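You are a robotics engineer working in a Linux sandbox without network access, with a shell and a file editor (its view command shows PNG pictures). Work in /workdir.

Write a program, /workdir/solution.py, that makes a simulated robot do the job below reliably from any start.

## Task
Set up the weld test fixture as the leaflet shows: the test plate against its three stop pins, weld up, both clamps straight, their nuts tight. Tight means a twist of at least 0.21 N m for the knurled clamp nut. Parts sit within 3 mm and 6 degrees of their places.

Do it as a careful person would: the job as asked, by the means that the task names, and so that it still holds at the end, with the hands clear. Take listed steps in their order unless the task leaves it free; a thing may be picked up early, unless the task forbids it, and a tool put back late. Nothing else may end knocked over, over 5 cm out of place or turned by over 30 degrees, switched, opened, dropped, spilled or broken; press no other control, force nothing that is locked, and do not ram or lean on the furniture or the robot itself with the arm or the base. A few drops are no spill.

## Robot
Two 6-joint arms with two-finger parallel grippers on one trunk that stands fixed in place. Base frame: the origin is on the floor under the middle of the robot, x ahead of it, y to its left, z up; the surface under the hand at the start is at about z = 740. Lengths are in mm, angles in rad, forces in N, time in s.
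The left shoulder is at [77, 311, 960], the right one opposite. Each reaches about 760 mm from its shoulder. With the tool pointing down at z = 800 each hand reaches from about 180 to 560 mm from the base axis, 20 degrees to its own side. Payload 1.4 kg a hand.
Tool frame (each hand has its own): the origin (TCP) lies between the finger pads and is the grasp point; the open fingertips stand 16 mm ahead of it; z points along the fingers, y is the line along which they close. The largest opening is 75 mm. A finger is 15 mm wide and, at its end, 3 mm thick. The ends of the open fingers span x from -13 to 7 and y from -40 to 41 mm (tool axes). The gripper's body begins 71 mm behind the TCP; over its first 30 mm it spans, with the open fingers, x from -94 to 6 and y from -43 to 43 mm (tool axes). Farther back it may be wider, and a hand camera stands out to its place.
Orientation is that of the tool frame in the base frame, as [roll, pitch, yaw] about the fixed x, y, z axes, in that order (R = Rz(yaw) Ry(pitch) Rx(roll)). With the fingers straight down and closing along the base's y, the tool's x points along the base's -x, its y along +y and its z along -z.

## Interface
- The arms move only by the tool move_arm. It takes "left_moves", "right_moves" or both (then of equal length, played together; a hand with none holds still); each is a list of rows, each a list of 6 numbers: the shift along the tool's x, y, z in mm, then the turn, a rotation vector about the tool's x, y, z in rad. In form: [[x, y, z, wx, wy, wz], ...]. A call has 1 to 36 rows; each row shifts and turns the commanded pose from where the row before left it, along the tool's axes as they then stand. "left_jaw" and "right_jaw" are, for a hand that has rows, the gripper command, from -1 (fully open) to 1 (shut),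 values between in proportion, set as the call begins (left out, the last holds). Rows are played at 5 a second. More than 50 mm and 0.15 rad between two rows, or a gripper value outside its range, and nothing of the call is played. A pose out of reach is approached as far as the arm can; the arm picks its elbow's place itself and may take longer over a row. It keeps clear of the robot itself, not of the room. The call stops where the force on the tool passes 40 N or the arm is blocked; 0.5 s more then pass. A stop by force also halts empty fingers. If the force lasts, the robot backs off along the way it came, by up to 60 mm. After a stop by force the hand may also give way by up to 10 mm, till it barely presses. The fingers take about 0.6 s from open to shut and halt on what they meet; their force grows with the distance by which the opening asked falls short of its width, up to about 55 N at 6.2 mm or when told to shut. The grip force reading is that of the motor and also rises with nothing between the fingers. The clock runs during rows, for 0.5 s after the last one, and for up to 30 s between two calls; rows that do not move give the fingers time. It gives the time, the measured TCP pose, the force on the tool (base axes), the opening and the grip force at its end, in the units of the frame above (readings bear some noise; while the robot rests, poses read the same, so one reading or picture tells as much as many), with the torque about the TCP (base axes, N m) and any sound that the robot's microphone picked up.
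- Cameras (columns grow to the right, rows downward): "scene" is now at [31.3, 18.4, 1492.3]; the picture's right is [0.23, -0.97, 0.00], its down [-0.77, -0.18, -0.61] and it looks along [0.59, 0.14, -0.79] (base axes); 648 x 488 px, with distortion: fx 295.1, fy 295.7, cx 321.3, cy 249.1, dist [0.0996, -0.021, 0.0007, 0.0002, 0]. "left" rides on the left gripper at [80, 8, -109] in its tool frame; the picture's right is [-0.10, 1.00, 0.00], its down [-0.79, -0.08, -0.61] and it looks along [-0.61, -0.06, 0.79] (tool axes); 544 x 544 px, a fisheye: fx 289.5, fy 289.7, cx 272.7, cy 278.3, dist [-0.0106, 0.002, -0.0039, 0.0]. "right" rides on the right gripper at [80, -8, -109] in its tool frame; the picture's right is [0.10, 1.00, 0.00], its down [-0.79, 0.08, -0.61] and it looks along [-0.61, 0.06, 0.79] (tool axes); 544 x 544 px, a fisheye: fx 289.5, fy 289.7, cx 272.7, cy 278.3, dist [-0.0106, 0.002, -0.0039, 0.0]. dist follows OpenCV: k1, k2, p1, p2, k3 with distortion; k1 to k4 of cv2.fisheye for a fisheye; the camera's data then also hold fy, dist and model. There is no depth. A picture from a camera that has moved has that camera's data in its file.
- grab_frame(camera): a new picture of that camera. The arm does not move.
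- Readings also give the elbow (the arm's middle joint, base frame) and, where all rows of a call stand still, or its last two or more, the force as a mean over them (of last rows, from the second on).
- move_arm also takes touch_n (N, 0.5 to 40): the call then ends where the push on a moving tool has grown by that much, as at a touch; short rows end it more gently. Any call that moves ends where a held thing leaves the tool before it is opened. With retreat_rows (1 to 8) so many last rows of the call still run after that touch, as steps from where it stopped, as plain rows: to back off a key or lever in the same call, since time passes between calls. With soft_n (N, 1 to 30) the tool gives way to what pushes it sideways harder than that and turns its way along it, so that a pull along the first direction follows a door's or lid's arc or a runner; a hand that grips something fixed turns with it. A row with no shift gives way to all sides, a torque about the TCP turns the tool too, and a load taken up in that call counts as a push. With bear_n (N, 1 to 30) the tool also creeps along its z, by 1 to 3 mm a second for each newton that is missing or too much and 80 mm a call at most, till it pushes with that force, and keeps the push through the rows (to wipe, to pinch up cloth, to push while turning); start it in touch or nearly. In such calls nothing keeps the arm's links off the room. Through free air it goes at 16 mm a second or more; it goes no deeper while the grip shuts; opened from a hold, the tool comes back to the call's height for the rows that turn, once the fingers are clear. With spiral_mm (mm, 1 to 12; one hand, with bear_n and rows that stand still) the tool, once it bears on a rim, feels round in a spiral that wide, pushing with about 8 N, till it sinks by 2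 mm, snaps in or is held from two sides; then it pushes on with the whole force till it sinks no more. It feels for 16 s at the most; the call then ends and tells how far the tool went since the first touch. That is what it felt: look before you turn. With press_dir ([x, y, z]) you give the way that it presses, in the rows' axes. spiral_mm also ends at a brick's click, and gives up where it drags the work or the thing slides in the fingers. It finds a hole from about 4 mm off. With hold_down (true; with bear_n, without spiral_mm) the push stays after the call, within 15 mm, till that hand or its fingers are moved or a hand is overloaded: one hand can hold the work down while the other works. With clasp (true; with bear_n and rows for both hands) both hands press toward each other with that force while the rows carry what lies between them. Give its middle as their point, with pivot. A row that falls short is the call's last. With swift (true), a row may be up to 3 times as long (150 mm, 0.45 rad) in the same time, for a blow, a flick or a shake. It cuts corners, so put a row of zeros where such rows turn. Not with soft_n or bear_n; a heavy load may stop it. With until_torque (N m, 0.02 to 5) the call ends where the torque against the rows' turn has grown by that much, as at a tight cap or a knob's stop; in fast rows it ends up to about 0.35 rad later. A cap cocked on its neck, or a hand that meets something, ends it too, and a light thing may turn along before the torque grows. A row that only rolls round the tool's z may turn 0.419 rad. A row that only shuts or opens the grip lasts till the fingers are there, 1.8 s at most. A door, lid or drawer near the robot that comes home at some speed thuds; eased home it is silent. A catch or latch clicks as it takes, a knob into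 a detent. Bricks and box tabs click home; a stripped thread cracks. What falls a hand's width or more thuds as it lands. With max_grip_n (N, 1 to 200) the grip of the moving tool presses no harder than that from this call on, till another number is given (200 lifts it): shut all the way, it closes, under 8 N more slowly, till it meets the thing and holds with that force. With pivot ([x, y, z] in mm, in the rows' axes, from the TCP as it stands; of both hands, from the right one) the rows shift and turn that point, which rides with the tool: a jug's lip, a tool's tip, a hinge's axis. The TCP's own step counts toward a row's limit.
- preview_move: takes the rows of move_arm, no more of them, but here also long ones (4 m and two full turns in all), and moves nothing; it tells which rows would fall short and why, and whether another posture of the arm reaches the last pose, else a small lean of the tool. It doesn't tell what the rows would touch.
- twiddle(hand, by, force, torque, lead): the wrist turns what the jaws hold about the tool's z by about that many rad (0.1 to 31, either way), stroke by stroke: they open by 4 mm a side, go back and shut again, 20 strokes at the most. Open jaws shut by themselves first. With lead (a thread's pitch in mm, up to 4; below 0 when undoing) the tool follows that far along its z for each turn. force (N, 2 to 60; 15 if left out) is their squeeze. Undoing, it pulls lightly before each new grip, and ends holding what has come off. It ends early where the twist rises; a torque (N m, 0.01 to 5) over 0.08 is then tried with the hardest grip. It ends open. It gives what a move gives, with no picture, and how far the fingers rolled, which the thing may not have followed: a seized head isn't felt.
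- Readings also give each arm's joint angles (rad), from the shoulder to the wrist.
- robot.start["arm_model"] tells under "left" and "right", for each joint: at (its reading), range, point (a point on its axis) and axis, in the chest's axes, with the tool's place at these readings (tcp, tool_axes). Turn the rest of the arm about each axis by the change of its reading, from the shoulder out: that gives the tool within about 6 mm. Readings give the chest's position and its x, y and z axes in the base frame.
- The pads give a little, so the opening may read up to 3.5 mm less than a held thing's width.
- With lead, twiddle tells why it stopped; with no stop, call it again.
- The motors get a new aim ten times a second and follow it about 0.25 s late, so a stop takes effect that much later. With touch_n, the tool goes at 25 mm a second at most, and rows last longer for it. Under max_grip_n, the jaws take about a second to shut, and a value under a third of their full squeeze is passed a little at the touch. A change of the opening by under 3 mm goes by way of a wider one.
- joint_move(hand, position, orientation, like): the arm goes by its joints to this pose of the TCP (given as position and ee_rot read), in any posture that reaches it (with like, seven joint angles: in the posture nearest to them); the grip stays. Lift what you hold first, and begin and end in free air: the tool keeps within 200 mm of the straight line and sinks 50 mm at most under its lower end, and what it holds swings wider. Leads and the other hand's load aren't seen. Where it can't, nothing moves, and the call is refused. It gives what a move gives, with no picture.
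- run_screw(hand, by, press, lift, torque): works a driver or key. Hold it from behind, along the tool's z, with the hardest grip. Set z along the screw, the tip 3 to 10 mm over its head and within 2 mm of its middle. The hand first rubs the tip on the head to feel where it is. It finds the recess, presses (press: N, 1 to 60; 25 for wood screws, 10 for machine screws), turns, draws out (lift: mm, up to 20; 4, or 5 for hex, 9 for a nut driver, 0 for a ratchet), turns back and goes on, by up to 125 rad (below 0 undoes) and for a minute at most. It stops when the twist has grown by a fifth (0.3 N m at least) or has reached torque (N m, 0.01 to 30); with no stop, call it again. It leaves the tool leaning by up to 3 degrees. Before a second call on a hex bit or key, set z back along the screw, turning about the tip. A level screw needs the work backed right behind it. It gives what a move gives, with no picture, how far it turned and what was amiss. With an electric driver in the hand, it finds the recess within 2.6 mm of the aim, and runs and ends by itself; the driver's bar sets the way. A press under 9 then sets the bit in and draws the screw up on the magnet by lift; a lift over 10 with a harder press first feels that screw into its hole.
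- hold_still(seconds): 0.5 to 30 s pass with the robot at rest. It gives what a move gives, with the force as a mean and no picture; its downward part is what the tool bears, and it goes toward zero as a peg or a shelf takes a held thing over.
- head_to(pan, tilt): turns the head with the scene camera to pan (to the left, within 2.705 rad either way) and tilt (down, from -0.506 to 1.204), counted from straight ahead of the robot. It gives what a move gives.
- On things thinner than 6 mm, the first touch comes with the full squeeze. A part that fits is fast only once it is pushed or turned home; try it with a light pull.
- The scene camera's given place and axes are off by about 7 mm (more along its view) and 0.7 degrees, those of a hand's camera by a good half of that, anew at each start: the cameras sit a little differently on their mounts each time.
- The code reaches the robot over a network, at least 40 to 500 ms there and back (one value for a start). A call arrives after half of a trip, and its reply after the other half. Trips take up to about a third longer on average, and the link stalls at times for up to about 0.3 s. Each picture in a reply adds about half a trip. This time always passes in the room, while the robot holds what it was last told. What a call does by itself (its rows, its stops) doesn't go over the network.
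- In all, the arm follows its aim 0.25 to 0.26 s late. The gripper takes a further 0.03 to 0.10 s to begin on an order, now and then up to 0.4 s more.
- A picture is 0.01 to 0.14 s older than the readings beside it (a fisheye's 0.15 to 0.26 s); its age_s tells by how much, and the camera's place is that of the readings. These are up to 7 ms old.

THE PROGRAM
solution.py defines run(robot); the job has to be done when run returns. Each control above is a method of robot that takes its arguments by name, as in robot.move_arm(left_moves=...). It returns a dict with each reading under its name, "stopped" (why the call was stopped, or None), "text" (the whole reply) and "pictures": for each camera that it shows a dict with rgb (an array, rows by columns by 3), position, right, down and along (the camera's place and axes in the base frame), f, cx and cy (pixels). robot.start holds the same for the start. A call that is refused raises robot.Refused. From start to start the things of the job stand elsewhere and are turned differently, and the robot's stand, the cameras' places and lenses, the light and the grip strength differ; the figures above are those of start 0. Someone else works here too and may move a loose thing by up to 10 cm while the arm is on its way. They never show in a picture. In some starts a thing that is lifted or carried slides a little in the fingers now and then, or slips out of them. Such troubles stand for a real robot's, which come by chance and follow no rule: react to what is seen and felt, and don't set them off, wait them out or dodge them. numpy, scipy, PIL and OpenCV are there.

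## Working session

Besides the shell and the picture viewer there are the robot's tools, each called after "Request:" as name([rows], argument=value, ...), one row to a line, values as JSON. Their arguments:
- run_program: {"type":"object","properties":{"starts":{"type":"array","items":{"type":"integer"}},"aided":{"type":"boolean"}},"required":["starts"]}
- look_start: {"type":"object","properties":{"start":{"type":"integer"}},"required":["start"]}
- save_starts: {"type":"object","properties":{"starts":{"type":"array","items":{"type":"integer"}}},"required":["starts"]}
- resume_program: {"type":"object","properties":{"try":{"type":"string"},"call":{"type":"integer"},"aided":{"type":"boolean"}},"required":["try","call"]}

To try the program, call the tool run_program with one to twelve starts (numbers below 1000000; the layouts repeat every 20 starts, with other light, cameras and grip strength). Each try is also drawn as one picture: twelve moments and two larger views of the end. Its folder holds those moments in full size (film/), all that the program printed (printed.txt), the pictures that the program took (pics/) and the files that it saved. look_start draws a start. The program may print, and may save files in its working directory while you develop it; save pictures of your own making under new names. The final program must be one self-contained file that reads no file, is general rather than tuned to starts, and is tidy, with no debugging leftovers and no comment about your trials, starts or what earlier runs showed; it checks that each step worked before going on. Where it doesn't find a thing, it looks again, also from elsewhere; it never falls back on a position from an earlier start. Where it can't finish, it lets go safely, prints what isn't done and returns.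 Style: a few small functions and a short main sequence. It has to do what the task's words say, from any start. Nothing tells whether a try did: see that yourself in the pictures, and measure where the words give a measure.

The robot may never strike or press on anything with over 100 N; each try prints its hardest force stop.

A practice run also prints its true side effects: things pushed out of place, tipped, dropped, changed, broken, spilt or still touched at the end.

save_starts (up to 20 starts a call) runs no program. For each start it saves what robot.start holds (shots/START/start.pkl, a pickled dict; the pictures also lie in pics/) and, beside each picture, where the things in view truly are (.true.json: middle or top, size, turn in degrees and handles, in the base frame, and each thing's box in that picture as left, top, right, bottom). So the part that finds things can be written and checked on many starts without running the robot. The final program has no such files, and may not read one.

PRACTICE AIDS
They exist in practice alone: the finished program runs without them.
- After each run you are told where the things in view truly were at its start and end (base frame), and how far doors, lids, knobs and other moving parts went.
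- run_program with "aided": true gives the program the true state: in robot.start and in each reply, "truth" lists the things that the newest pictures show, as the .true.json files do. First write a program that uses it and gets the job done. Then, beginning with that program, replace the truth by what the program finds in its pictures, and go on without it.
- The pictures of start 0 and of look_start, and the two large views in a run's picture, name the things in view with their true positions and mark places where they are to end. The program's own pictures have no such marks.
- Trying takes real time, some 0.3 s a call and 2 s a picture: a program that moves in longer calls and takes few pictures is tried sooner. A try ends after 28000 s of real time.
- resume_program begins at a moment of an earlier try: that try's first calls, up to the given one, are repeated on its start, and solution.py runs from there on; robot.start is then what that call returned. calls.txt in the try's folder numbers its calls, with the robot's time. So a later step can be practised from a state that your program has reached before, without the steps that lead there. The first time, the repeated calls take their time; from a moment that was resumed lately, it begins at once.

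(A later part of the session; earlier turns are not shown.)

```bash
cd /workdir && ls src dev tmp && wc -l src/*.py && cat src/a_geometry.py src/b_models.py
```

```text
dev:
arm0.py
base.py
fake.py
head.py
mont.py
replay.py
sub.py

src:
a_geometry.py
b_models.py
c_vision.py
d_arm.py
e_finding.py
f_cell.py
g_survey.py
h_planning.py
i_handling.py
j_steps.py

tmp:
a.png
b.png
ba.pkl
ba.py
board.py
cal.pkl
calls.py
exp1.py
exp2.py
exp_play.py
fake.log
fing.py
fing2.py
fx.py
g.py
kin.py
looks.py
looks_006_start0.pkl
looks_006_start2.pkl
looks_006_start9.pkl
pal.py
parts.py
play.py
play2.py
play3.py
play4.py
poses.pkl
reach.py
reach2.py
refine.py
replay.log
t1.py
t2.py
t3.py
tfind.py
track.py
wide.py
   93 src/a_geometry.py
  178 src/b_models.py
  162 src/c_vision.py
  255 src/d_arm.py
   98 src/e_finding.py
  142 src/f_cell.py
   65 src/g_survey.py
  108 src/h_planning.py
  169 src/i_handling.py
  208 src/j_steps.py
 1478 total
"""Sets up the weld test fixture in the leaflet's order, guided by the hand cameras."""
import itertools

import cv2
import numpy as np
from scipy.ndimage import gaussian_filter1d, maximum_filter1d
from scipy.spatial.transform import Rotation

DEG = np.pi / 180
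UP = np.array([0., 0., 1.])


class Trouble(Exception):
    """A step did not work."""


class Lost(Trouble):
    """A part is not where it was thought to be."""

    def __init__(self, part):
        super().__init__(f"the {part.kind} is not where it was")
        self.part = part


# ---------------------------------------------------------------- rigid poses

def pose(R=np.eye(3), p=(0, 0, 0)):
    T = np.zeros(np.broadcast_shapes(np.shape(R)[:-2], np.shape(p)[:-1]) + (4, 4))
    T[..., :3, :3], T[..., :3, 3], T[..., 3, 3] = R, p, 1
    return T


def inv(T):
    return pose(T[:3, :3].T, -T[:3, :3].T @ T[:3, 3])


def apply(T, points):
    return np.asarray(points, float) @ T[:3, :3].T + T[:3, 3]


def rot(vector):
    return cv2.Rodrigues(np.asarray(vector, float))[0]


def rotvec(R):
    return Rotation.from_matrix(R).as_rotvec()


def norm(v):
    return np.linalg.norm(v, axis=-1)


def unit(v):
    return v / (norm(v)[..., None] + 1e-12)


def wrap(angle, period=2 * np.pi):
    return (angle + period / 2) % period - period / 2


def flat(x=0., y=0., z=0., yaw=0.):
    return pose(rot(UP * yaw), (x, y, z))


def yaw_of(T):
    return np.arctan2(T[1, 0], T[0, 0])


def shifted(T, shift):
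    return pose(T[..., :3, :3], T[..., :3, 3] + shift)


def turned(T, turn, about):
    R = rot(turn)
    return pose(R, about - R @ about) @ T


def nudged(T, twist):
    """T shifted and turned along its own axes."""
    return T @ pose(rot(twist[3:]), twist[:3])


def twist_between(A, B):
    D = inv(A) @ B
    return np.r_[D[:3, 3], rotvec(D[:3, :3])]


def aimed(point, heading, tilt):
    """Tool poses with level jaws whose fingers lean from straight down toward the heading."""
    angles = np.stack(np.broadcast_arrays(heading, np.pi - tilt), -1)
    return pose(Rotation.from_euler("ZY", angles.reshape(-1, 2)).as_matrix().reshape(angles.shape[:-1] + (3, 3)), point)


# ---------------------------------------------------------------- shapes of things

COLOURS = dict(  # of level and of upright faces
    bench=((80, 96, 83), (80, 96, 83)), base=((90, 90, 90), (49, 55, 51)), hole=((32, 32, 32), (32, 32, 32)),
    label=((150, 147, 140), (150, 147, 140)), black=((47, 46, 45), (25, 26, 25)), slot=((12, 12, 12), (12, 12, 12)),
    steel=((100, 101, 100), (50, 58, 52)), stud=((75, 75, 75), (82, 83, 84)), wood=((155, 145, 131), (80, 82, 72)),
    bore=((70, 65, 57), (70, 65, 57)), brass=((110, 85, 40), (100, 77, 35)), blue=((56, 86, 131), (32, 44, 60)),
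    rust=((99, 76, 64), (36, 31, 25)), red=((134, 50, 45), (52, 25, 20)), redbore=((45, 12, 9), (45, 12, 9)),
    weld=((78, 72, 70), (66, 60, 58)), yellow=((160, 132, 42), (104, 85, 28)), hand=((45, 45, 45), (28, 29, 28)),
    paper=((150, 150, 146), (150, 150, 146)))
PAINT = {name: 2 * i for i, name in enumerate(COLOURS)}
PALETTE = np.array(list(COLOURS.values()), float).reshape(-1, 3)


def circle(radius, x=0., y=0., sides=20):
    angles = np.arange(sides) * 2 * np.pi / sides
    return np.c_[np.cos(angles), np.sin(angles)] * radius / np.sqrt(np.cos(np.pi / sides)) + (x, y)


def rectangle(x0, x1, y0, y1):
    return np.array([(x0, y0), (x1, y0), (x1, y1), (x0, y1)], float)


def at_height(outline, z):
    return np.c_[outline, np.full(len(outline), float(z))]


def along_edges(starts, ends, spacing):
    """Points spread along line segments, with their directions and segment numbers."""
    counts = np.maximum(np.round(norm(ends - starts) / spacing), 1).astype(int)
    which = np.repeat(np.arange(len(starts)), counts)
    share = np.concatenate([(np.arange(n) + .5) / n for n in counts])[:, None]
    return starts[which] + share * (ends - starts)[which], unit(ends - starts)[which], which


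class Solid:
    """A convex solid spanned over rings of corners."""

    def __init__(self, rings, paint):
        rings, self.paint = np.array(rings, float), PAINT[paint]
        ahead, k = np.roll(rings, -1, 1), rings.shape[1]
        self.corners = rings.reshape(-1, 3)
        self.middle = (self.corners.min(0) + self.corners.max(0)) / 2
        self.radius = norm(self.corners - self.middle).max()
        low, high, low2, high2 = (a.reshape(-1, 3) for a in (rings[:-1], rings[1:], ahead[:-1], ahead[1:]))
        anchors = np.r_[(low + high + low2 + high2) / 4, rings[[0, -1], 0]]
        normals = unit(np.r_[np.cross(high2 - low, high - low2),
                             [np.cross(r[1] - r[0], r[2] - r[1]) for r in rings[[0, -1]]]])
        self.normals = normals * np.sign(np.sum(normals * (anchors - self.corners.mean(0)), 1))[:, None]
        self.offsets = np.sum(self.normals * anchors, 1)
        sides, n = np.arange(len(low)), len(low)
        faces = np.r_[np.c_[np.r_[[n] * k, sides], np.r_[sides, [n + 1] * k]], np.c_[sides, sides // k * k + (sides - 1) % k]]
        self.points, self.directions, edge = along_edges(np.r_[self.corners, low], np.r_[ahead.reshape(-1, 3), high],
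                                                         np.clip(self.radius / 12, 2., 6.))
        self.faces = faces[edge]
        self.sharp = (self.faces.max(1) >= n) | (k < 10)

    def edges(self, eye):
        """Points and directions of the outline and of the creases seen from the eye."""
        facing = (self.normals @ eye > self.offsets)[self.faces].sum(1)
        seen = (facing == 1) | ((facing == 2) & self.sharp)
        return self.points[seen], self.directions[seen]

    def hit(self, eye, rays, grow=0.):
        """Distance at which each ray enters the solid, and the paint there."""
        depth, paint, to_middle = np.full(len(rays), np.inf), np.full(len(rays), self.paint), self.middle - eye
        near = to_middle @ to_middle - (rays @ to_middle) ** 2 < (self.radius + 2 * grow) ** 2
        slope = rays[near] @ self.normals.T + 1e-12
        reach = (self.offsets + grow - self.normals @ eye) / slope
        entries = np.where(slope < 0, reach, -np.inf)
        enter, leave = entries.max(1), np.where(slope > 0, reach, np.inf).min(1)
        depth[near] = np.where((enter < leave) & (enter > 0), enter, np.inf)
        paint[near] += entries[:, -2:].max(1) < enter
        return depth, paint

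    def distance(self, points):
        return (points @ self.normals.T - self.offsets).max(-1)


def prism(outline, z0, z1, paint):
    return Solid([at_height(outline, z0), at_height(outline, z1)], paint)


def lathe(profile, paint, y=0., sides=20):
    return Solid([at_height(circle(radius, 0, y, sides), z) for radius, z in profile], paint)


def peg(radius, height, paint):
    return [lathe([(radius, 0), (radius, height - .7), (radius - .7, height)], paint),
            lathe([(3.8, -SHANK), (4.6, .8 - SHANK), (4.6, 0)], paint, sides=12)], []


def patch(outline, z, paint):
    """A hole or label, drawn as a film on a level face."""
    film = prism(outline, z - .02, z + .02, paint)
    film.sharp[:] = False
    return film


class Body:
    """A thing made of solids and patches, with its pose T in the base frame."""

    def __init__(self, kind, solids, patches=(), T=None):
        self.kind, self.solids, self.patches, self.T = kind, list(solids), list(patches), T
        self.holder = None  # the rack or stand that it sits in

    def outline(self):
        return np.vstack([s.points[::len(s.points) // 25 + 1] for s in self.solids])

    def edges(self, eye):
        local = apply(inv(self.T), eye)
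        points, directions = zip(*(s.edges(local) for s in self.solids + self.patches))
        return apply(self.T, np.vstack(points)), np.vstack(directions) @ self.T[:3, :3].T


BENCH_Z = 740.
BLOCK = 22.  # height of the fixture's base and of both racks; their frames lie in their top faces
SHANK = 12.
PEGS = ("button", "pin", "post")
ROUND = (*PEGS, "washer", "nut")
WIDTH = dict(button=18., pin=14., post=18., plate=50., clamp=22., washer=22.3, nut=32., shield=3.)
HOLES = dict(button=[(-9, -40), (12, 0), (-9, 40)], pin=[(32.3, -26), (32.3, 26), (-19, 62.3)],
             post=[(0, -106), (0, 106)])
STUD_Y, STUD_TOP = 78., 66.
THREAD_TOP, PITCH = 54.6, 1.5  # where a nut's underside is when its thread takes
SLOT_X, RAIL_TOP = 70.6, 13.
RACK_HOLES = [(x, y) for y in (-25, 25) for x in (-63, -21, 21, 63)]


def bore(z, paint, radius=5.1, x=0., y=0.):
    return patch(circle(radius, x, y, 12), z, paint)


SHAPES = dict(
    fixture=([prism(rectangle(-70, 90, -130, 130), -21.6, 0, "base"),
              prism(rectangle(61.45, 79.6, -83.7, 83.7), 0, RAIL_TOP, "black"),
              *(lathe([(4.95, 0), (4.95, STUD_TOP - 1), (4, STUD_TOP)], "stud", y, 12) for y in (-STUD_Y, STUD_Y))],
             [*(bore(0, "hole", 5.05, *hole) for holes in HOLES.values() for hole in holes),
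              patch(rectangle(-62, -47.85, -55.1, 55.1), .62, "label"),
              patch(rectangle(SLOT_X - 1.9, SLOT_X + 1.9, -75.5, 75.5), RAIL_TOP, "slot")]),
    rack=([prism(rectangle(-85, 85, -47, 47), -BLOCK, 0, "wood")], [bore(0, "bore", 5.1, *h) for h in RACK_HOLES]),
    stand=([prism(rectangle(-86, 86, -22, 22), -BLOCK, 0, "wood")], []),
    plate=([prism(rectangle(-55, 55, -25, 25), 0, 12, "rust"),
            Solid([at_height(rectangle(-5.5, 5.5, -25, 25), 12), at_height(rectangle(-2, 2, -23, 23), 15)], "weld")], []),
    clamp=([prism([(-38, -11), (18, -11), (35, -5.2), (35, 5.2), (18, 11), (-38, 11)], 0, 12, "red")],
           [bore(z, "redbore", 5.7) for z in (0, 12)]),
    washer=([prism(circle(11.15), 0, 8, "steel")], [bore(z, "hole", 5.7) for z in (0, 8)]),
    nut=([lathe([(15.4, 6), (16.2, 6.8), (16.2, 19.2), (15.4, 20)], "black"), lathe([(9.3, 0), (10, .7), (10, 6)], "black")],
         [bore(z, "slot", 5.4) for z in (0, 20)]),
    shield=([prism(rectangle(-75, 75, -1.5, 1.5), 0, 75, "yellow")], []),
    leaflet=([Solid([at_height(rectangle(x, x + 2, -210, 210), z) for x, z in ((0, 0), (140, 265))], "paper")], []),
    trunk=([prism(rectangle(-200, 180, -460, 460), 800, 895, "hand")], []),
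    button=peg(9, 14, "black"), pin=peg(7, 23, "brass"), post=peg(9, 26, "blue"))


def make(kind, T=None):
    return Body(kind, *SHAPES[kind], T)


FINGER = [(15.4, -3.6, 0., 2.65), (-1.1, -19.1, 0., 5.7), (-30., -51.7, 2.85, 19.7), (-56., -85., 3., 34.)]
PINCH = np.array([5., 0., 14.])  # between the finger corners that lie lowest when the tool leans forward


def fingers(opening, tip_paint="hand"):
    solids = []
    for side in (1, -1):
        rings = [at_height(rectangle(x, 6.5, side * (opening / 2 + inner), side * (opening / 2 + outer)), z)
                 for z, x, inner, outer in FINGER]
        solids += [Solid([a, b], paint) for a, b, paint in zip(rings, rings[1:], (tip_paint, tip_paint, "hand"))]
    return solids


def beam(start, end, half):
    across = unit(np.cross(end - start, (.01, .02, 1)))
    ring = rectangle(-half, half, -half, half) @ np.array([across, np.cross(unit(end - start), across)])
    return Solid([start + ring, end + ring], "hand")
```

```bash
cd /workdir && cat src/c_vision.py src/d_arm.py
```

```text
# ---------------------------------------------------------------- fitting shapes to pictures

class View:
    """One picture with its lens and the camera's pose T."""

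    def __init__(self, picture):
        self.rgb = picture["rgb"].astype(np.float32)
        self.focal = np.array([picture["f"], picture.get("fy", picture["f"])])
        self.centre = np.array([picture["cx"], picture["cy"]])
        self.fisheye = picture.get("model") == "fisheye"
        dist = list(picture.get("dist", [0] * 5))
        self.bend = (dist if self.fisheye else [dist[0], dist[1], dist[4]])[::-1] + [1]
        axes = np.array([picture["right"], picture["down"], picture["along"]]).T
        self.T = pose(rot(rotvec(axes)), picture["position"])
        self.hands, self.anchored = [], False

    @property
    def eye(self):
        return self.T[:3, 3]

    def project(self, points):
        local = apply(inv(self.T), points)
        off = norm(local[..., :2]) + 1e-9
        t = np.arctan2(off, local[..., 2])
        t = np.minimum(t, 1.5) if self.fisheye else np.tan(np.minimum(t, 1.1))
        return local[..., :2] * (t * np.polyval(self.bend, t * t) / off)[..., None] * self.focal + self.centre

    def rays(self, pixels):
        bent = (np.asarray(pixels, float) - self.centre) / self.focal
        t = norm(bent)
        for _ in range(6):
            t = norm(bent) / np.polyval(self.bend, t * t)
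        t = (t if self.fisheye else np.arctan(t))[..., None]
        return np.concatenate([unit(bent) * np.sin(t), np.cos(t)], -1) @ self.T[:3, :3].T

    def shows(self, pixels, border=4):
        inside = np.all((pixels > border) & (pixels < np.array(self.rgb.shape[1::-1]) - 1 - border), -1)
        return inside & (norm((pixels - self.centre) / self.focal) < (1.02 if self.fisheye else 9))

    def colours(self, pixels):
        return cv2.remap(self.rgb, pixels.astype(np.float32), None, cv2.INTER_CUBIC, borderMode=cv2.BORDER_REPLICATE)


def cast(eye, rays, bodies):
    """Depth and paint of what each ray meets first."""
    depth, paint = np.full(len(rays), np.inf), np.full(len(rays), PAINT["bench"])
    for body in bodies:
        local_eye, local_rays = apply(inv(body.T), eye), rays @ body.T[:3, :3]
        for solid in body.solids + body.patches:
            reach, face = solid.hit(local_eye, local_rays, 1.5 if body.kind == "hand" else 0.)
            paint = np.where(reach < depth, face, paint)
            depth = np.minimum(depth, reach)
    return depth, paint


class Edges:
    """The visible edge points of some bodies, and how edge-like the picture is across each."""
    STEP = .5

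    def __init__(self, view, bodies, scene, span):
        points, directions = map(np.vstack, zip(*(b.edges(view.eye) for b in bodies)))
        scene = list(dict.fromkeys([*bodies, *scene, *view.hands]))
        pixels, sight = view.project(points), points - view.eye
        keep = view.shows(pixels) & (cast(view.eye, unit(sight), scene)[0] > norm(sight) - 1.5)
        points, pixels = points[keep], pixels[keep]
        tangents = view.project(points + directions[keep]) - pixels
        normals = unit(tangents)[:, ::-1] * (1, -1)
        before, after = (cast(view.eye, view.rays(pixels + s * normals), scene)[1] for s in (-1.2, 1.2))
        keep = (before != after) & (np.maximum(before, after) < PAINT["hand"])
        self.view, self.points, self.pixels, self.normals = view, points[keep], pixels[keep], normals[keep]
        self.before, self.after = before[keep], after[keep]
        self.weights = np.minimum(norm(tangents[keep]) / 1.2, 1) * np.where(self.before // 2 == self.after // 2, .4, 1)
        self.offsets = np.arange(-span, span + .1, self.STEP)
        self.score = self.strength = np.zeros((0, len(self.offsets)))
        if keep.any():
            self.rate()

    def rate(self):
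        """Scores each offset by its contrast and by how well the colours on both sides fit."""
        offsets = np.arange(self.offsets[0] - 2, self.offsets[-1] + 2.1, self.STEP)
        line = self.pixels[:, None] + offsets[:, None] * self.normals[:, None]
        sideways = (self.normals[:, ::-1] * (1, -1))[:, None]
        profile = np.mean([self.view.colours(line + s * sideways) for s in (-1.5, -.5, .5, 1.5)], 0).clip(0)
        self.strength = norm(gaussian_filter1d(profile, 1.3, axis=1, order=1))[:, 4:-4] / self.STEP
        logs, palette = np.log(profile + 10), np.log(PALETTE + 10)
        wanted = (palette[self.after] - palette[self.before])[:, None]
        miss = logs[:, 8:] - logs[:, :-8] - wanted
        tint, wanted_tint = (norm(v - v.mean(-1, keepdims=True)) for v in (miss, wanted))
        light = .3 + np.abs(wanted.mean(-1)) * np.where(miss.mean(-1) * wanted.mean(-1) > 0, 1.2, .3) + .4 * wanted_tint
        fit = np.exp(-.5 * (miss.mean(-1) / light) ** 2 - .5 * (tint / (.09 + .4 * wanted_tint + .06 * np.abs(wanted.mean(-1)))) ** 2)
        contrast = self.strength / (profile[:, 4:-4].mean(-1) + 40)
        peak = self.strength >= maximum_filter1d(self.strength, 5, axis=1)
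        peak[:, [0, -1]] = False
        self.score = peak * fit * contrast ** 2 / (contrast ** 2 + .05 ** 2)

    def slopes(self, T):
        """How far each edge moves across itself for a twist along the axes of T."""
        moved = (apply(nudged(T, twist * 1e-4) @ inv(T), self.points) for twist in np.eye(6))
        return np.stack([np.sum((self.view.project(m) - self.pixels) * self.normals, 1) for m in moved], 1) * 1e4


def search(score, weights, offsets, slopes, centre, spread):
    """Coarse search for the twist that lays the most edge points on edges of the picture."""
    random, rows = np.random.default_rng(0), np.arange(len(score))
    best, seeds = centre, centre[None]
    for scale in (1.2, .6, .3, .15, .07):
        blur = max(np.sqrt(np.mean(np.sum((slopes * spread) ** 2, 1))) * scale * .3, .7) / Edges.STEP
        field = np.max([np.roll(score, k, 1) * np.exp(-.5 * (k / blur) ** 2)
                        for k in range(-int(2.5 * blur), int(2.5 * blur) + 1)], 0)
        twists = seeds[random.integers(len(seeds), size=700)] + random.normal(size=(700, 6)) * spread * scale
        twists[0] = best
        columns = np.round((twists @ slopes.T - offsets[0]) / Edges.STEP).astype(int)
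        merit = (field[rows, columns.clip(0, len(offsets) - 1)] * (columns >= 0) * (columns < len(offsets))) @ weights
        seeds = twists[np.argsort(.2 * np.sum(((twists - centre) / spread) ** 2, 1) - merit)[:8]]
        best = seeds[0]
    return best


def settle(score, strength, weights, offsets, slopes, twist, centre, spread):
    """Robust least squares on the nearest edges: the twist, its information and each point's agreement."""
    rows = np.arange(len(score))
    for width in (1.5, 1., .7, .5, .5):
        expected = slopes @ twist
        column = np.argmax(score * np.exp(-.5 * ((offsets - expected[:, None]) / (1.5 * width)) ** 2), 1)
        column = column.clip(1, len(offsets) - 2)
        a, b, c = (strength[rows, column + k] for k in (-1, 0, 1))
        found = offsets[column] + Edges.STEP * np.clip((c - a) / (2 * np.maximum(2 * b - a - c, 1e-6)), -.5, .5)
        trust = weights * score[rows, column] / (1 + ((found - expected) / width) ** 2) ** 2 / .4 ** 2
        information = slopes.T @ (slopes * trust[:, None])
        twist = np.linalg.solve(information + np.diag(spread ** -2.), slopes.T @ (trust * found) + centre / spread ** 2)
    return twist, information, (np.abs(found - slopes @ twist) < 1.) & (score[rows, column] > .2)


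class Fit:
    """Moves the bodies, or with of_camera the one view and its hand, until edges and pictures agree."""

    def __init__(self, views, bodies, scene, spread, of_camera=False, frame=None):
        movers = [views[0], *views[0].hands[:1]] if of_camera else bodies
        prior = frame = movers[-1].T if frame is None else frame
        links, spread = [inv(frame) @ m.T for m in movers], np.maximum(spread, 1e-5)
        self.share, self.count, self.information = 0., 0., np.zeros((6, 6))
        reach = np.max(spread[:3]) + np.max(spread[3:]) * (150 if of_camera else 30)
        nearest = max(min(norm(v.eye - frame[:3, 3]) for v in views), 100)
        for first, span in ((True, int(np.clip(800 * reach / nearest, 5, 45))), (False, 4), (False, 3)):
            sets = [Edges(view, bodies, scene, span) for view in views]
            score, strength, weights = (np.concatenate([getattr(e, name) for e in sets])
                                        for name in ("score", "strength", "weights"))
            if len(weights) < 6:
                break
            slopes = np.vstack([e.slopes(frame) for e in sets]) * (-1 if of_camera else 1)
            centre, offsets = twist_between(frame, prior), sets[0].offsets
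            twist = search(score, weights, offsets, slopes, centre, spread) if first else np.zeros(6)
            twist, self.information, agree = settle(score, strength, weights, offsets, slopes, twist, centre, spread)
            frame = nudged(frame, twist)
            for mover, link in zip(movers, links):
                mover.T = frame @ link
            self.count, self.share = weights @ agree, weights @ agree / weights.sum()
            #D self.sets, self.agree = sets, agree
        self.change = twist_between(prior, frame)
        #D fitted(self, views, bodies, of_camera)


# ---------------------------------------------------------------- arm kinematics

JOINT_RANGE = np.array([(-2.58, 3.02), (-1.53, 2.05), (.24, 3.05), (-1.53, 1.53), (.04, 3.10), (-2.05, 2.05)])
UPPER_ARM, FOREARM, ELBOW_STRAIGHT, WRIST_LINK = 264., 252.2, .2402, 74.
WRIST_TO_TOOL = np.array([44., 0., 166.4])
FLIP = np.diag([-1., 1, -1])


def forward(q, sign):
    """Tool poses, and the places of elbow, wrist pitch joint, wrist and wrist motor, for joint angles."""
    q = np.moveaxis(np.asarray(q), -1, 0)
    out = np.stack([np.cos(q[0]), -sign * np.sin(q[0]), 0 * q[0]], -1)
    pitch = q[1] + q[2] + q[3]

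    def link(length, angle):
        return length * (np.sin(angle)[..., None] * out + np.cos(angle)[..., None] * UP)

    elbow = (60, 300 * sign, 960) + 20 * out + link(UPPER_ARM, q[1])
    knuckle = elbow + link(FOREARM, q[1] + q[2] - ELBOW_STRAIGHT)
    wrist = knuckle + link(WRIST_LINK, pitch)
    R = (Rotation.from_euler("ZYX", np.stack([-sign * q[0], pitch - np.pi, sign * (q[4] - np.pi / 2)], -1))
         * Rotation.from_rotvec(sign * q[5][..., None] * UP)).as_matrix() @ FLIP
    return pose(R, wrist + R @ WRIST_TO_TOOL), (elbow, knuckle, wrist, wrist + link(75, pitch - np.pi / 2))


def inverse(T, sign, offsets=0.):
    """Joint angles for tool poses, and how far (rad) they stay from limits and full stretch."""
    R = T[..., :3, :3]
    wrist = T[..., :3, 3] - R @ WRIST_TO_TOOL - (60, 300 * sign, 960)
    heading = np.arctan2(wrist[..., 1], wrist[..., 0])
    rest = (Rotation.from_rotvec(-heading[..., None] * UP) * Rotation.from_matrix(R @ FLIP)).as_matrix()
    pitch = np.arctan2(rest[..., 0, 2], rest[..., 2, 2]) + np.pi
    swing, roll = -np.arcsin(rest[..., 1, 2].clip(-1, 1)), np.arctan2(rest[..., 1, 0], rest[..., 1, 1])
    x, z = norm(wrist[..., :2]) - 20 - WRIST_LINK * np.sin(pitch), wrist[..., 2] - WRIST_LINK * np.cos(pitch)
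    cosine = (x * x + z * z - UPPER_ARM ** 2 - FOREARM ** 2) / (2 * UPPER_ARM * FOREARM)
    bend = np.arccos(cosine.clip(-1, 1))
    lift = np.arctan2(x, z) - np.arctan2(FOREARM * np.sin(bend), UPPER_ARM + FOREARM * np.cos(bend))
    elbow = bend + ELBOW_STRAIGHT
    q = np.stack([-sign * heading, lift, elbow, pitch - lift - elbow, sign * swing + np.pi / 2, sign * roll], -1) - offsets
    spare = np.minimum(q - JOINT_RANGE[:, 0], JOINT_RANGE[:, 1] - q) - (.1, .1, .3, .08, .15, .08)
    return q, spare.min(-1) - np.maximum(cosine - 1, 0) * 10


class Calibration:
    """Kalman filter for how the true tool pose differs from the one that the motors report.

    Its state holds joint offsets, shift and lean of the arm's base, sag under weight, a tool offset, a drift that
    fades as the arm moves, and for the first joint, which no weight preloads, the backlash and where it stands in it.
    """
    OFFSET, SHIFT, LEAN, SAG, TOOL, DRIFT = (slice(*ends) for ends in itertools.pairwise((0, 6, 9, 11, 16, 22, 28)))
    BACKLASH, SLACK = 28, 29
    DRIFT_SIZE = np.array([.7, .7, .7, .002, .002, .002])

    def __init__(self, sign):
        self.sign, self.state = sign, np.zeros(30)
        self.state[self.SAG], self.state[self.BACKLASH] = (-.003, -.003, -.003, -.008, -.002), .0025
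        self.cov = np.diag(np.r_[.015, .015, .015, .05, .03, .02, 10, 10, 8, .008, .008, .001, .003, .003, .004, .001,
                                 2, 2, 2.5, [.006] * 3, self.DRIFT_SIZE, .0006, .002] ** 2)

    def joint_errors(self, q, state):
        heights = forward(q + np.eye(7, 6, -1) * 1e-3, self.sign)[0][:, 2] @ (-44, 0, -110, 1)
        levers, sag = (heights[1:] - heights[0]) * 10, state[self.SAG]
        errors = state[self.OFFSET] + np.r_[state[self.SLACK], sag[:4] * levers[1:5], 0]
        errors[4] += sag[4] * np.tanh(levers[4] / .05)
        return errors

    def base(self, state):
        """The base's shift is counted so that joint offsets cancel in the middle of the workspace."""
        middle = np.array([.2, .6, 1.4, .9, 1.57, .2])
        read, true = forward([middle, middle + state[self.OFFSET]], self.sign)[0][:, :3, 3]
        return turned(pose(p=state[self.SHIFT] + read - true), np.r_[state[self.LEAN], 0], read)

    def true_pose(self, reading, change=0.):
        state, q = self.state + change, inverse(reading, self.sign)[0]
        T = forward(q + self.joint_errors(q + state[self.OFFSET], state), self.sign)[0]
        return nudged(self.base(state) @ T, state[self.TOOL] + state[self.DRIFT])

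    def joints_for(self, T):
        bare = inv(self.base(self.state)) @ T @ inv(nudged(np.eye(4), self.state[self.TOOL] + self.state[self.DRIFT]))
        return inverse(bare, self.sign, self.state[self.OFFSET])

    def commands_for(self, start, poses):
        """Commands that take up the backlash where the first joint must turn, and else rest in its middle."""
        commands, yaw = [], self.joints_for(start)[0][0]
        for q in self.joints_for(np.array(poses))[0]:
            way = np.sign(q[0] - yaw) * (abs(q[0] - yaw) > .0007)
            yaw, links = q[0] if way else yaw, q + self.state[self.OFFSET]
            motors = links - self.joint_errors(links, self.state)
            motors[0] = q[0] + way * self.state[self.BACKLASH]
            commands.append(forward(motors, self.sign)[0])
        return commands

    def moved(self, distance, yaw_steps):
        keep = np.exp(-.02 - distance / 100)
        change, noise = np.eye(30), np.zeros(30)
        change[self.DRIFT] *= keep
        noise[self.DRIFT] = self.DRIFT_SIZE * np.sqrt(1 - keep ** 2)
        slack, backlash = self.state[[self.SLACK, self.BACKLASH]]
        noise[self.SLACK] = .0004
        for step in yaw_steps:
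            slack -= step
            if abs(slack) > backlash:
                side, noise[self.SLACK] = (.2 * np.sign(step), .002) if abs(step) > .012 else (np.sign(slack), .0005)
                slack, change[self.SLACK] = side * backlash, side * change[self.BACKLASH]
        self.state, self.cov = change @ self.state, change @ self.cov @ change.T + np.diag(noise ** 2)
        self.state[self.SLACK] = slack

    def slopes(self, reading):
        T = self.true_pose(reading)
        return np.stack([twist_between(T, self.true_pose(reading, d)) for d in np.eye(30) * 1e-4], 1) * 1e4

    def spread(self, reading):
        H = self.slopes(reading)
        return np.sqrt(np.diag(H @ self.cov @ H.T))

    def observe(self, reading, seen, information):
        H = self.slopes(reading)
        noise = np.linalg.inv(information + np.diag([1e-3] * 3 + [10] * 3)) + np.diag([.1] * 3 + [.0005] * 3) ** 2
        gain = self.cov @ H.T @ np.linalg.inv(H @ self.cov @ H.T + noise)
        self.state = self.state + gain @ twist_between(self.true_pose(reading), seen)
        self.cov = self.cov - gain @ H @ self.cov


# ---------------------------------------------------------------- one arm

STILL = [0.] * 6


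def rows_between(A, B, step, turn, sign):
    """Rows for move_arm that lead straight from pose A to pose B, slowly where the elbow has much to do."""
    twist, elbow = twist_between(A, B), np.ptp(inverse(np.array([A, B]), sign)[0][:, 2])
    n = int(max(norm(twist[:3]) / step, 220 * elbow / step, norm(twist[3:]) / turn)) + 1
    return [(np.r_[rot(-twist[3:] * i / n) @ twist[:3], twist[3:]] / n).tolist() for i in range(n)]


def least_opening(part):
    return max(.7 * WIDTH[part.kind] - 4, .8)


class Arm:
    """An arm with its gripper and camera. T is the best estimate of the true tool pose."""

    def __init__(self, robot, side):
        self.robot, self.side, self.sign = robot, side, 1 if side == "left" else -1
        self.calibration = Calibration(self.sign)
        self.held = self.grip = self.other = None
        self.take(robot.start)
        self.estimate()
        self.command, self.free_moves, self.settled = self.reading, 0, True
        self.given_mount = self.mount = inv(self.reading) @ View(robot.start["pictures"][side]).T

    def take(self, reply):
        self.reading = pose(Rotation.from_euler("xyz", reply[self.side + "_ee_rot"]).as_matrix(),
                            reply[self.side + "_position"])
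        self.force, self.torque = (np.array(reply[self.side + name]) for name in ("_ft_force", "_ft_torque"))
        self.opening, self.stopped = reply[self.side + "_grip_width"], reply["stopped"]

    def estimate(self):
        self.T = self.calibration.true_pose(self.reading)
        if self.held:
            self.held.T = self.T @ self.grip

    def carry(self, view):
        """Sets a view of this hand's camera where the arm now holds it."""
        self.estimate()
        view.T, view.hands = self.T @ self.mount, [self.body(), self.other.body()]
        return view

    def load(self):
        return apply(self.grip, self.held.outline()) if self.held else None

    def play(self, rows, opening=None, **options):
        """Plays rows from the commanded pose on, and keeps track of that pose."""
        if opening is not None:
            options[self.side + "_jaw"] = float(np.clip(1 - opening / 37.5, -1, 1))
        for start in range(0, len(rows), 36):
            batch, before, self.settled = rows[start:start + 36], self.reading, False
            path = list(itertools.accumulate(np.array(batch), nudged, initial=self.command))
            self.take(self.robot.move_arm(**{self.side + "_moves": batch}, **options))
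            self.command = self.reading if self.stopped else path[-1]
            yaws = inverse(np.array([before, *([] if self.stopped else path[1:-1]), self.reading]), self.sign)[0][:, 0]
            self.calibration.moved(sum(norm(row[:3]) + 150 * norm(row[3:]) for row in batch), np.diff(yaws))
            self.estimate()
            if self.stopped:
                self.free_moves = 0
                break
        if self.held and self.opening < least_opening(self.held):
            part, self.held = self.held, None
            raise Lost(part)

    def move(self, *poses, step=30., turn=.13, wait=0, rest=0, free=True, **options):
        """Goes straight through true tool poses. In free air the reading corrects the remembered command."""
        aims = [self.command] + self.calibration.commands_for(self.T, poses)
        rows = [row for a, b in itertools.pairwise(aims) for row in rows_between(a, b, step, turn, self.sign)]
        self.play([STILL] * wait + rows + [STILL] * rest, **options)
        if free:
            self.free_moves += 1
            miss = twist_between(self.command, self.reading)
            self.command = nudged(self.command, miss * (.7 if norm(miss[:3]) > 7 else 1 / min(self.free_moves + 1, 15)))

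    def follow(self, path, **options):
        """Goes along closely spaced poses, skipping those that a row can span, and slows down at the end."""
        kept = [path[0]]
        for here, ahead in itertools.pairwise(path[1:]):
            twist = twist_between(kept[-1], ahead)
            if norm(twist[:3]) > 25 or norm(twist[3:]) > .11:
                kept.append(here)
        last = twist_between(kept[-1], path[-1])
        self.move(*kept[1:], *(nudged(kept[-1], last * s) for s in (.65, 1)), rest=1, **options)

    def reach(self, T, within=1., tries=3, **options):
        """Moves, then corrects until the soft joints have truly got there."""
        for _ in range(tries):
            self.move(T, **options)
            if norm((apply(self.T, PINCH) - apply(T, PINCH)) * (1, 1, .6)) < within or self.stopped:
                break

    def set_jaws(self, opening, rows=3, **options):
        self.play([STILL] * rows, opening, **options)

    def body(self, T=None):
        """The hand and forearm as solids, for hiding things in pictures and for keeping clear of them."""
        T = self.T if T is None else T
        elbow, knuckle, wrist, motor = (apply(inv(T), p) for p in forward(inverse(T, self.sign)[0], self.sign)[1])
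        half = max(self.opening / 2 + 34, 45)
        lens, behind = apply(self.mount, [(0, 0, -.5), (0, 0, -22)])
        return Body("hand", [*fingers(self.opening), prism(rectangle(-94, 8, -half, half), -72, -52, "hand"),
                             prism(rectangle(-94, 6, -45, 45), -101, -72, "hand"),
                             prism(circle(33, -44, 0, 8), -200, -101, "hand"),
                             beam(lens - 2 * self.mount[:3, 2], behind, 11), beam(behind, np.array([-20., 0, -125]), 5),
                             beam(elbow, knuckle, 40), beam(knuckle, wrist, 48),
                             beam(wrist, 1.45 * motor - .45 * wrist, 40)], T=T)

    def spheres(self, tools, opening):
        """Centres (for each tool pose), radii and wanted clearances of spheres that cover the hand and forearm."""
        rows = []
        for z in (14, 9, 4, -2, -9, -17, -26, -36, -46, -56):
            far, inner, outer = (np.interp(-z, [-f[0] for f in FINGER], [f[i] for f in FINGER]) for i in (1, 2, 3))
            r = min((outer - inner) / 2, 6)
            rows += [(x, side * (opening / 2 + y), z, r) for side in (1, -1)
                     for x in np.linspace(far + r, 6.5 - r, int((6.5 - far) / (5 + r)) + 2)
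                     for y in np.linspace(inner + r, outer - r, int((outer - inner) / 12.1) + 1)]
        half = max(opening / 2 + 24, 35)
        rows += [(x, y, -62, 11) for x in np.linspace(-84, -2, 6) for y in np.linspace(-half, half, 8)]
        rows += [(x, y, -86, 16) for x in np.linspace(-79, -9, 4) for y in np.linspace(-30, 30, 4)]
        rows += [(-44, 0, z, 33) for z in (-115, -140, -166)]
        camera = apply(self.mount, list(itertools.product((-5.5, 5.5), (-5.5, 5.5), (-4, -15))))
        rows += [(*c, 5.5) for c in camera] + [(*c, 7) for c in np.linspace(camera.mean(0), (-20, 0, -125), 10)]
        rows = np.array(rows)
        elbow, knuckle, wrist, motor = forward(inverse(tools, self.sign)[0], self.sign)[1]
        links = np.stack([motor, knuckle, (knuckle + wrist) / 2, .75 * knuckle + .25 * elbow, (knuckle + elbow) / 2], 1)
        centres = np.concatenate([rows[:, :3] @ tools[:, :3, :3].transpose(0, 2, 1) + tools[:, None, :3, 3], links], 1)
        return centres, np.r_[rows[:, 3], [48] * 5], np.r_[np.minimum(1 + .08 * (14 - rows[:, 2]), 10), [15] * 5]
```

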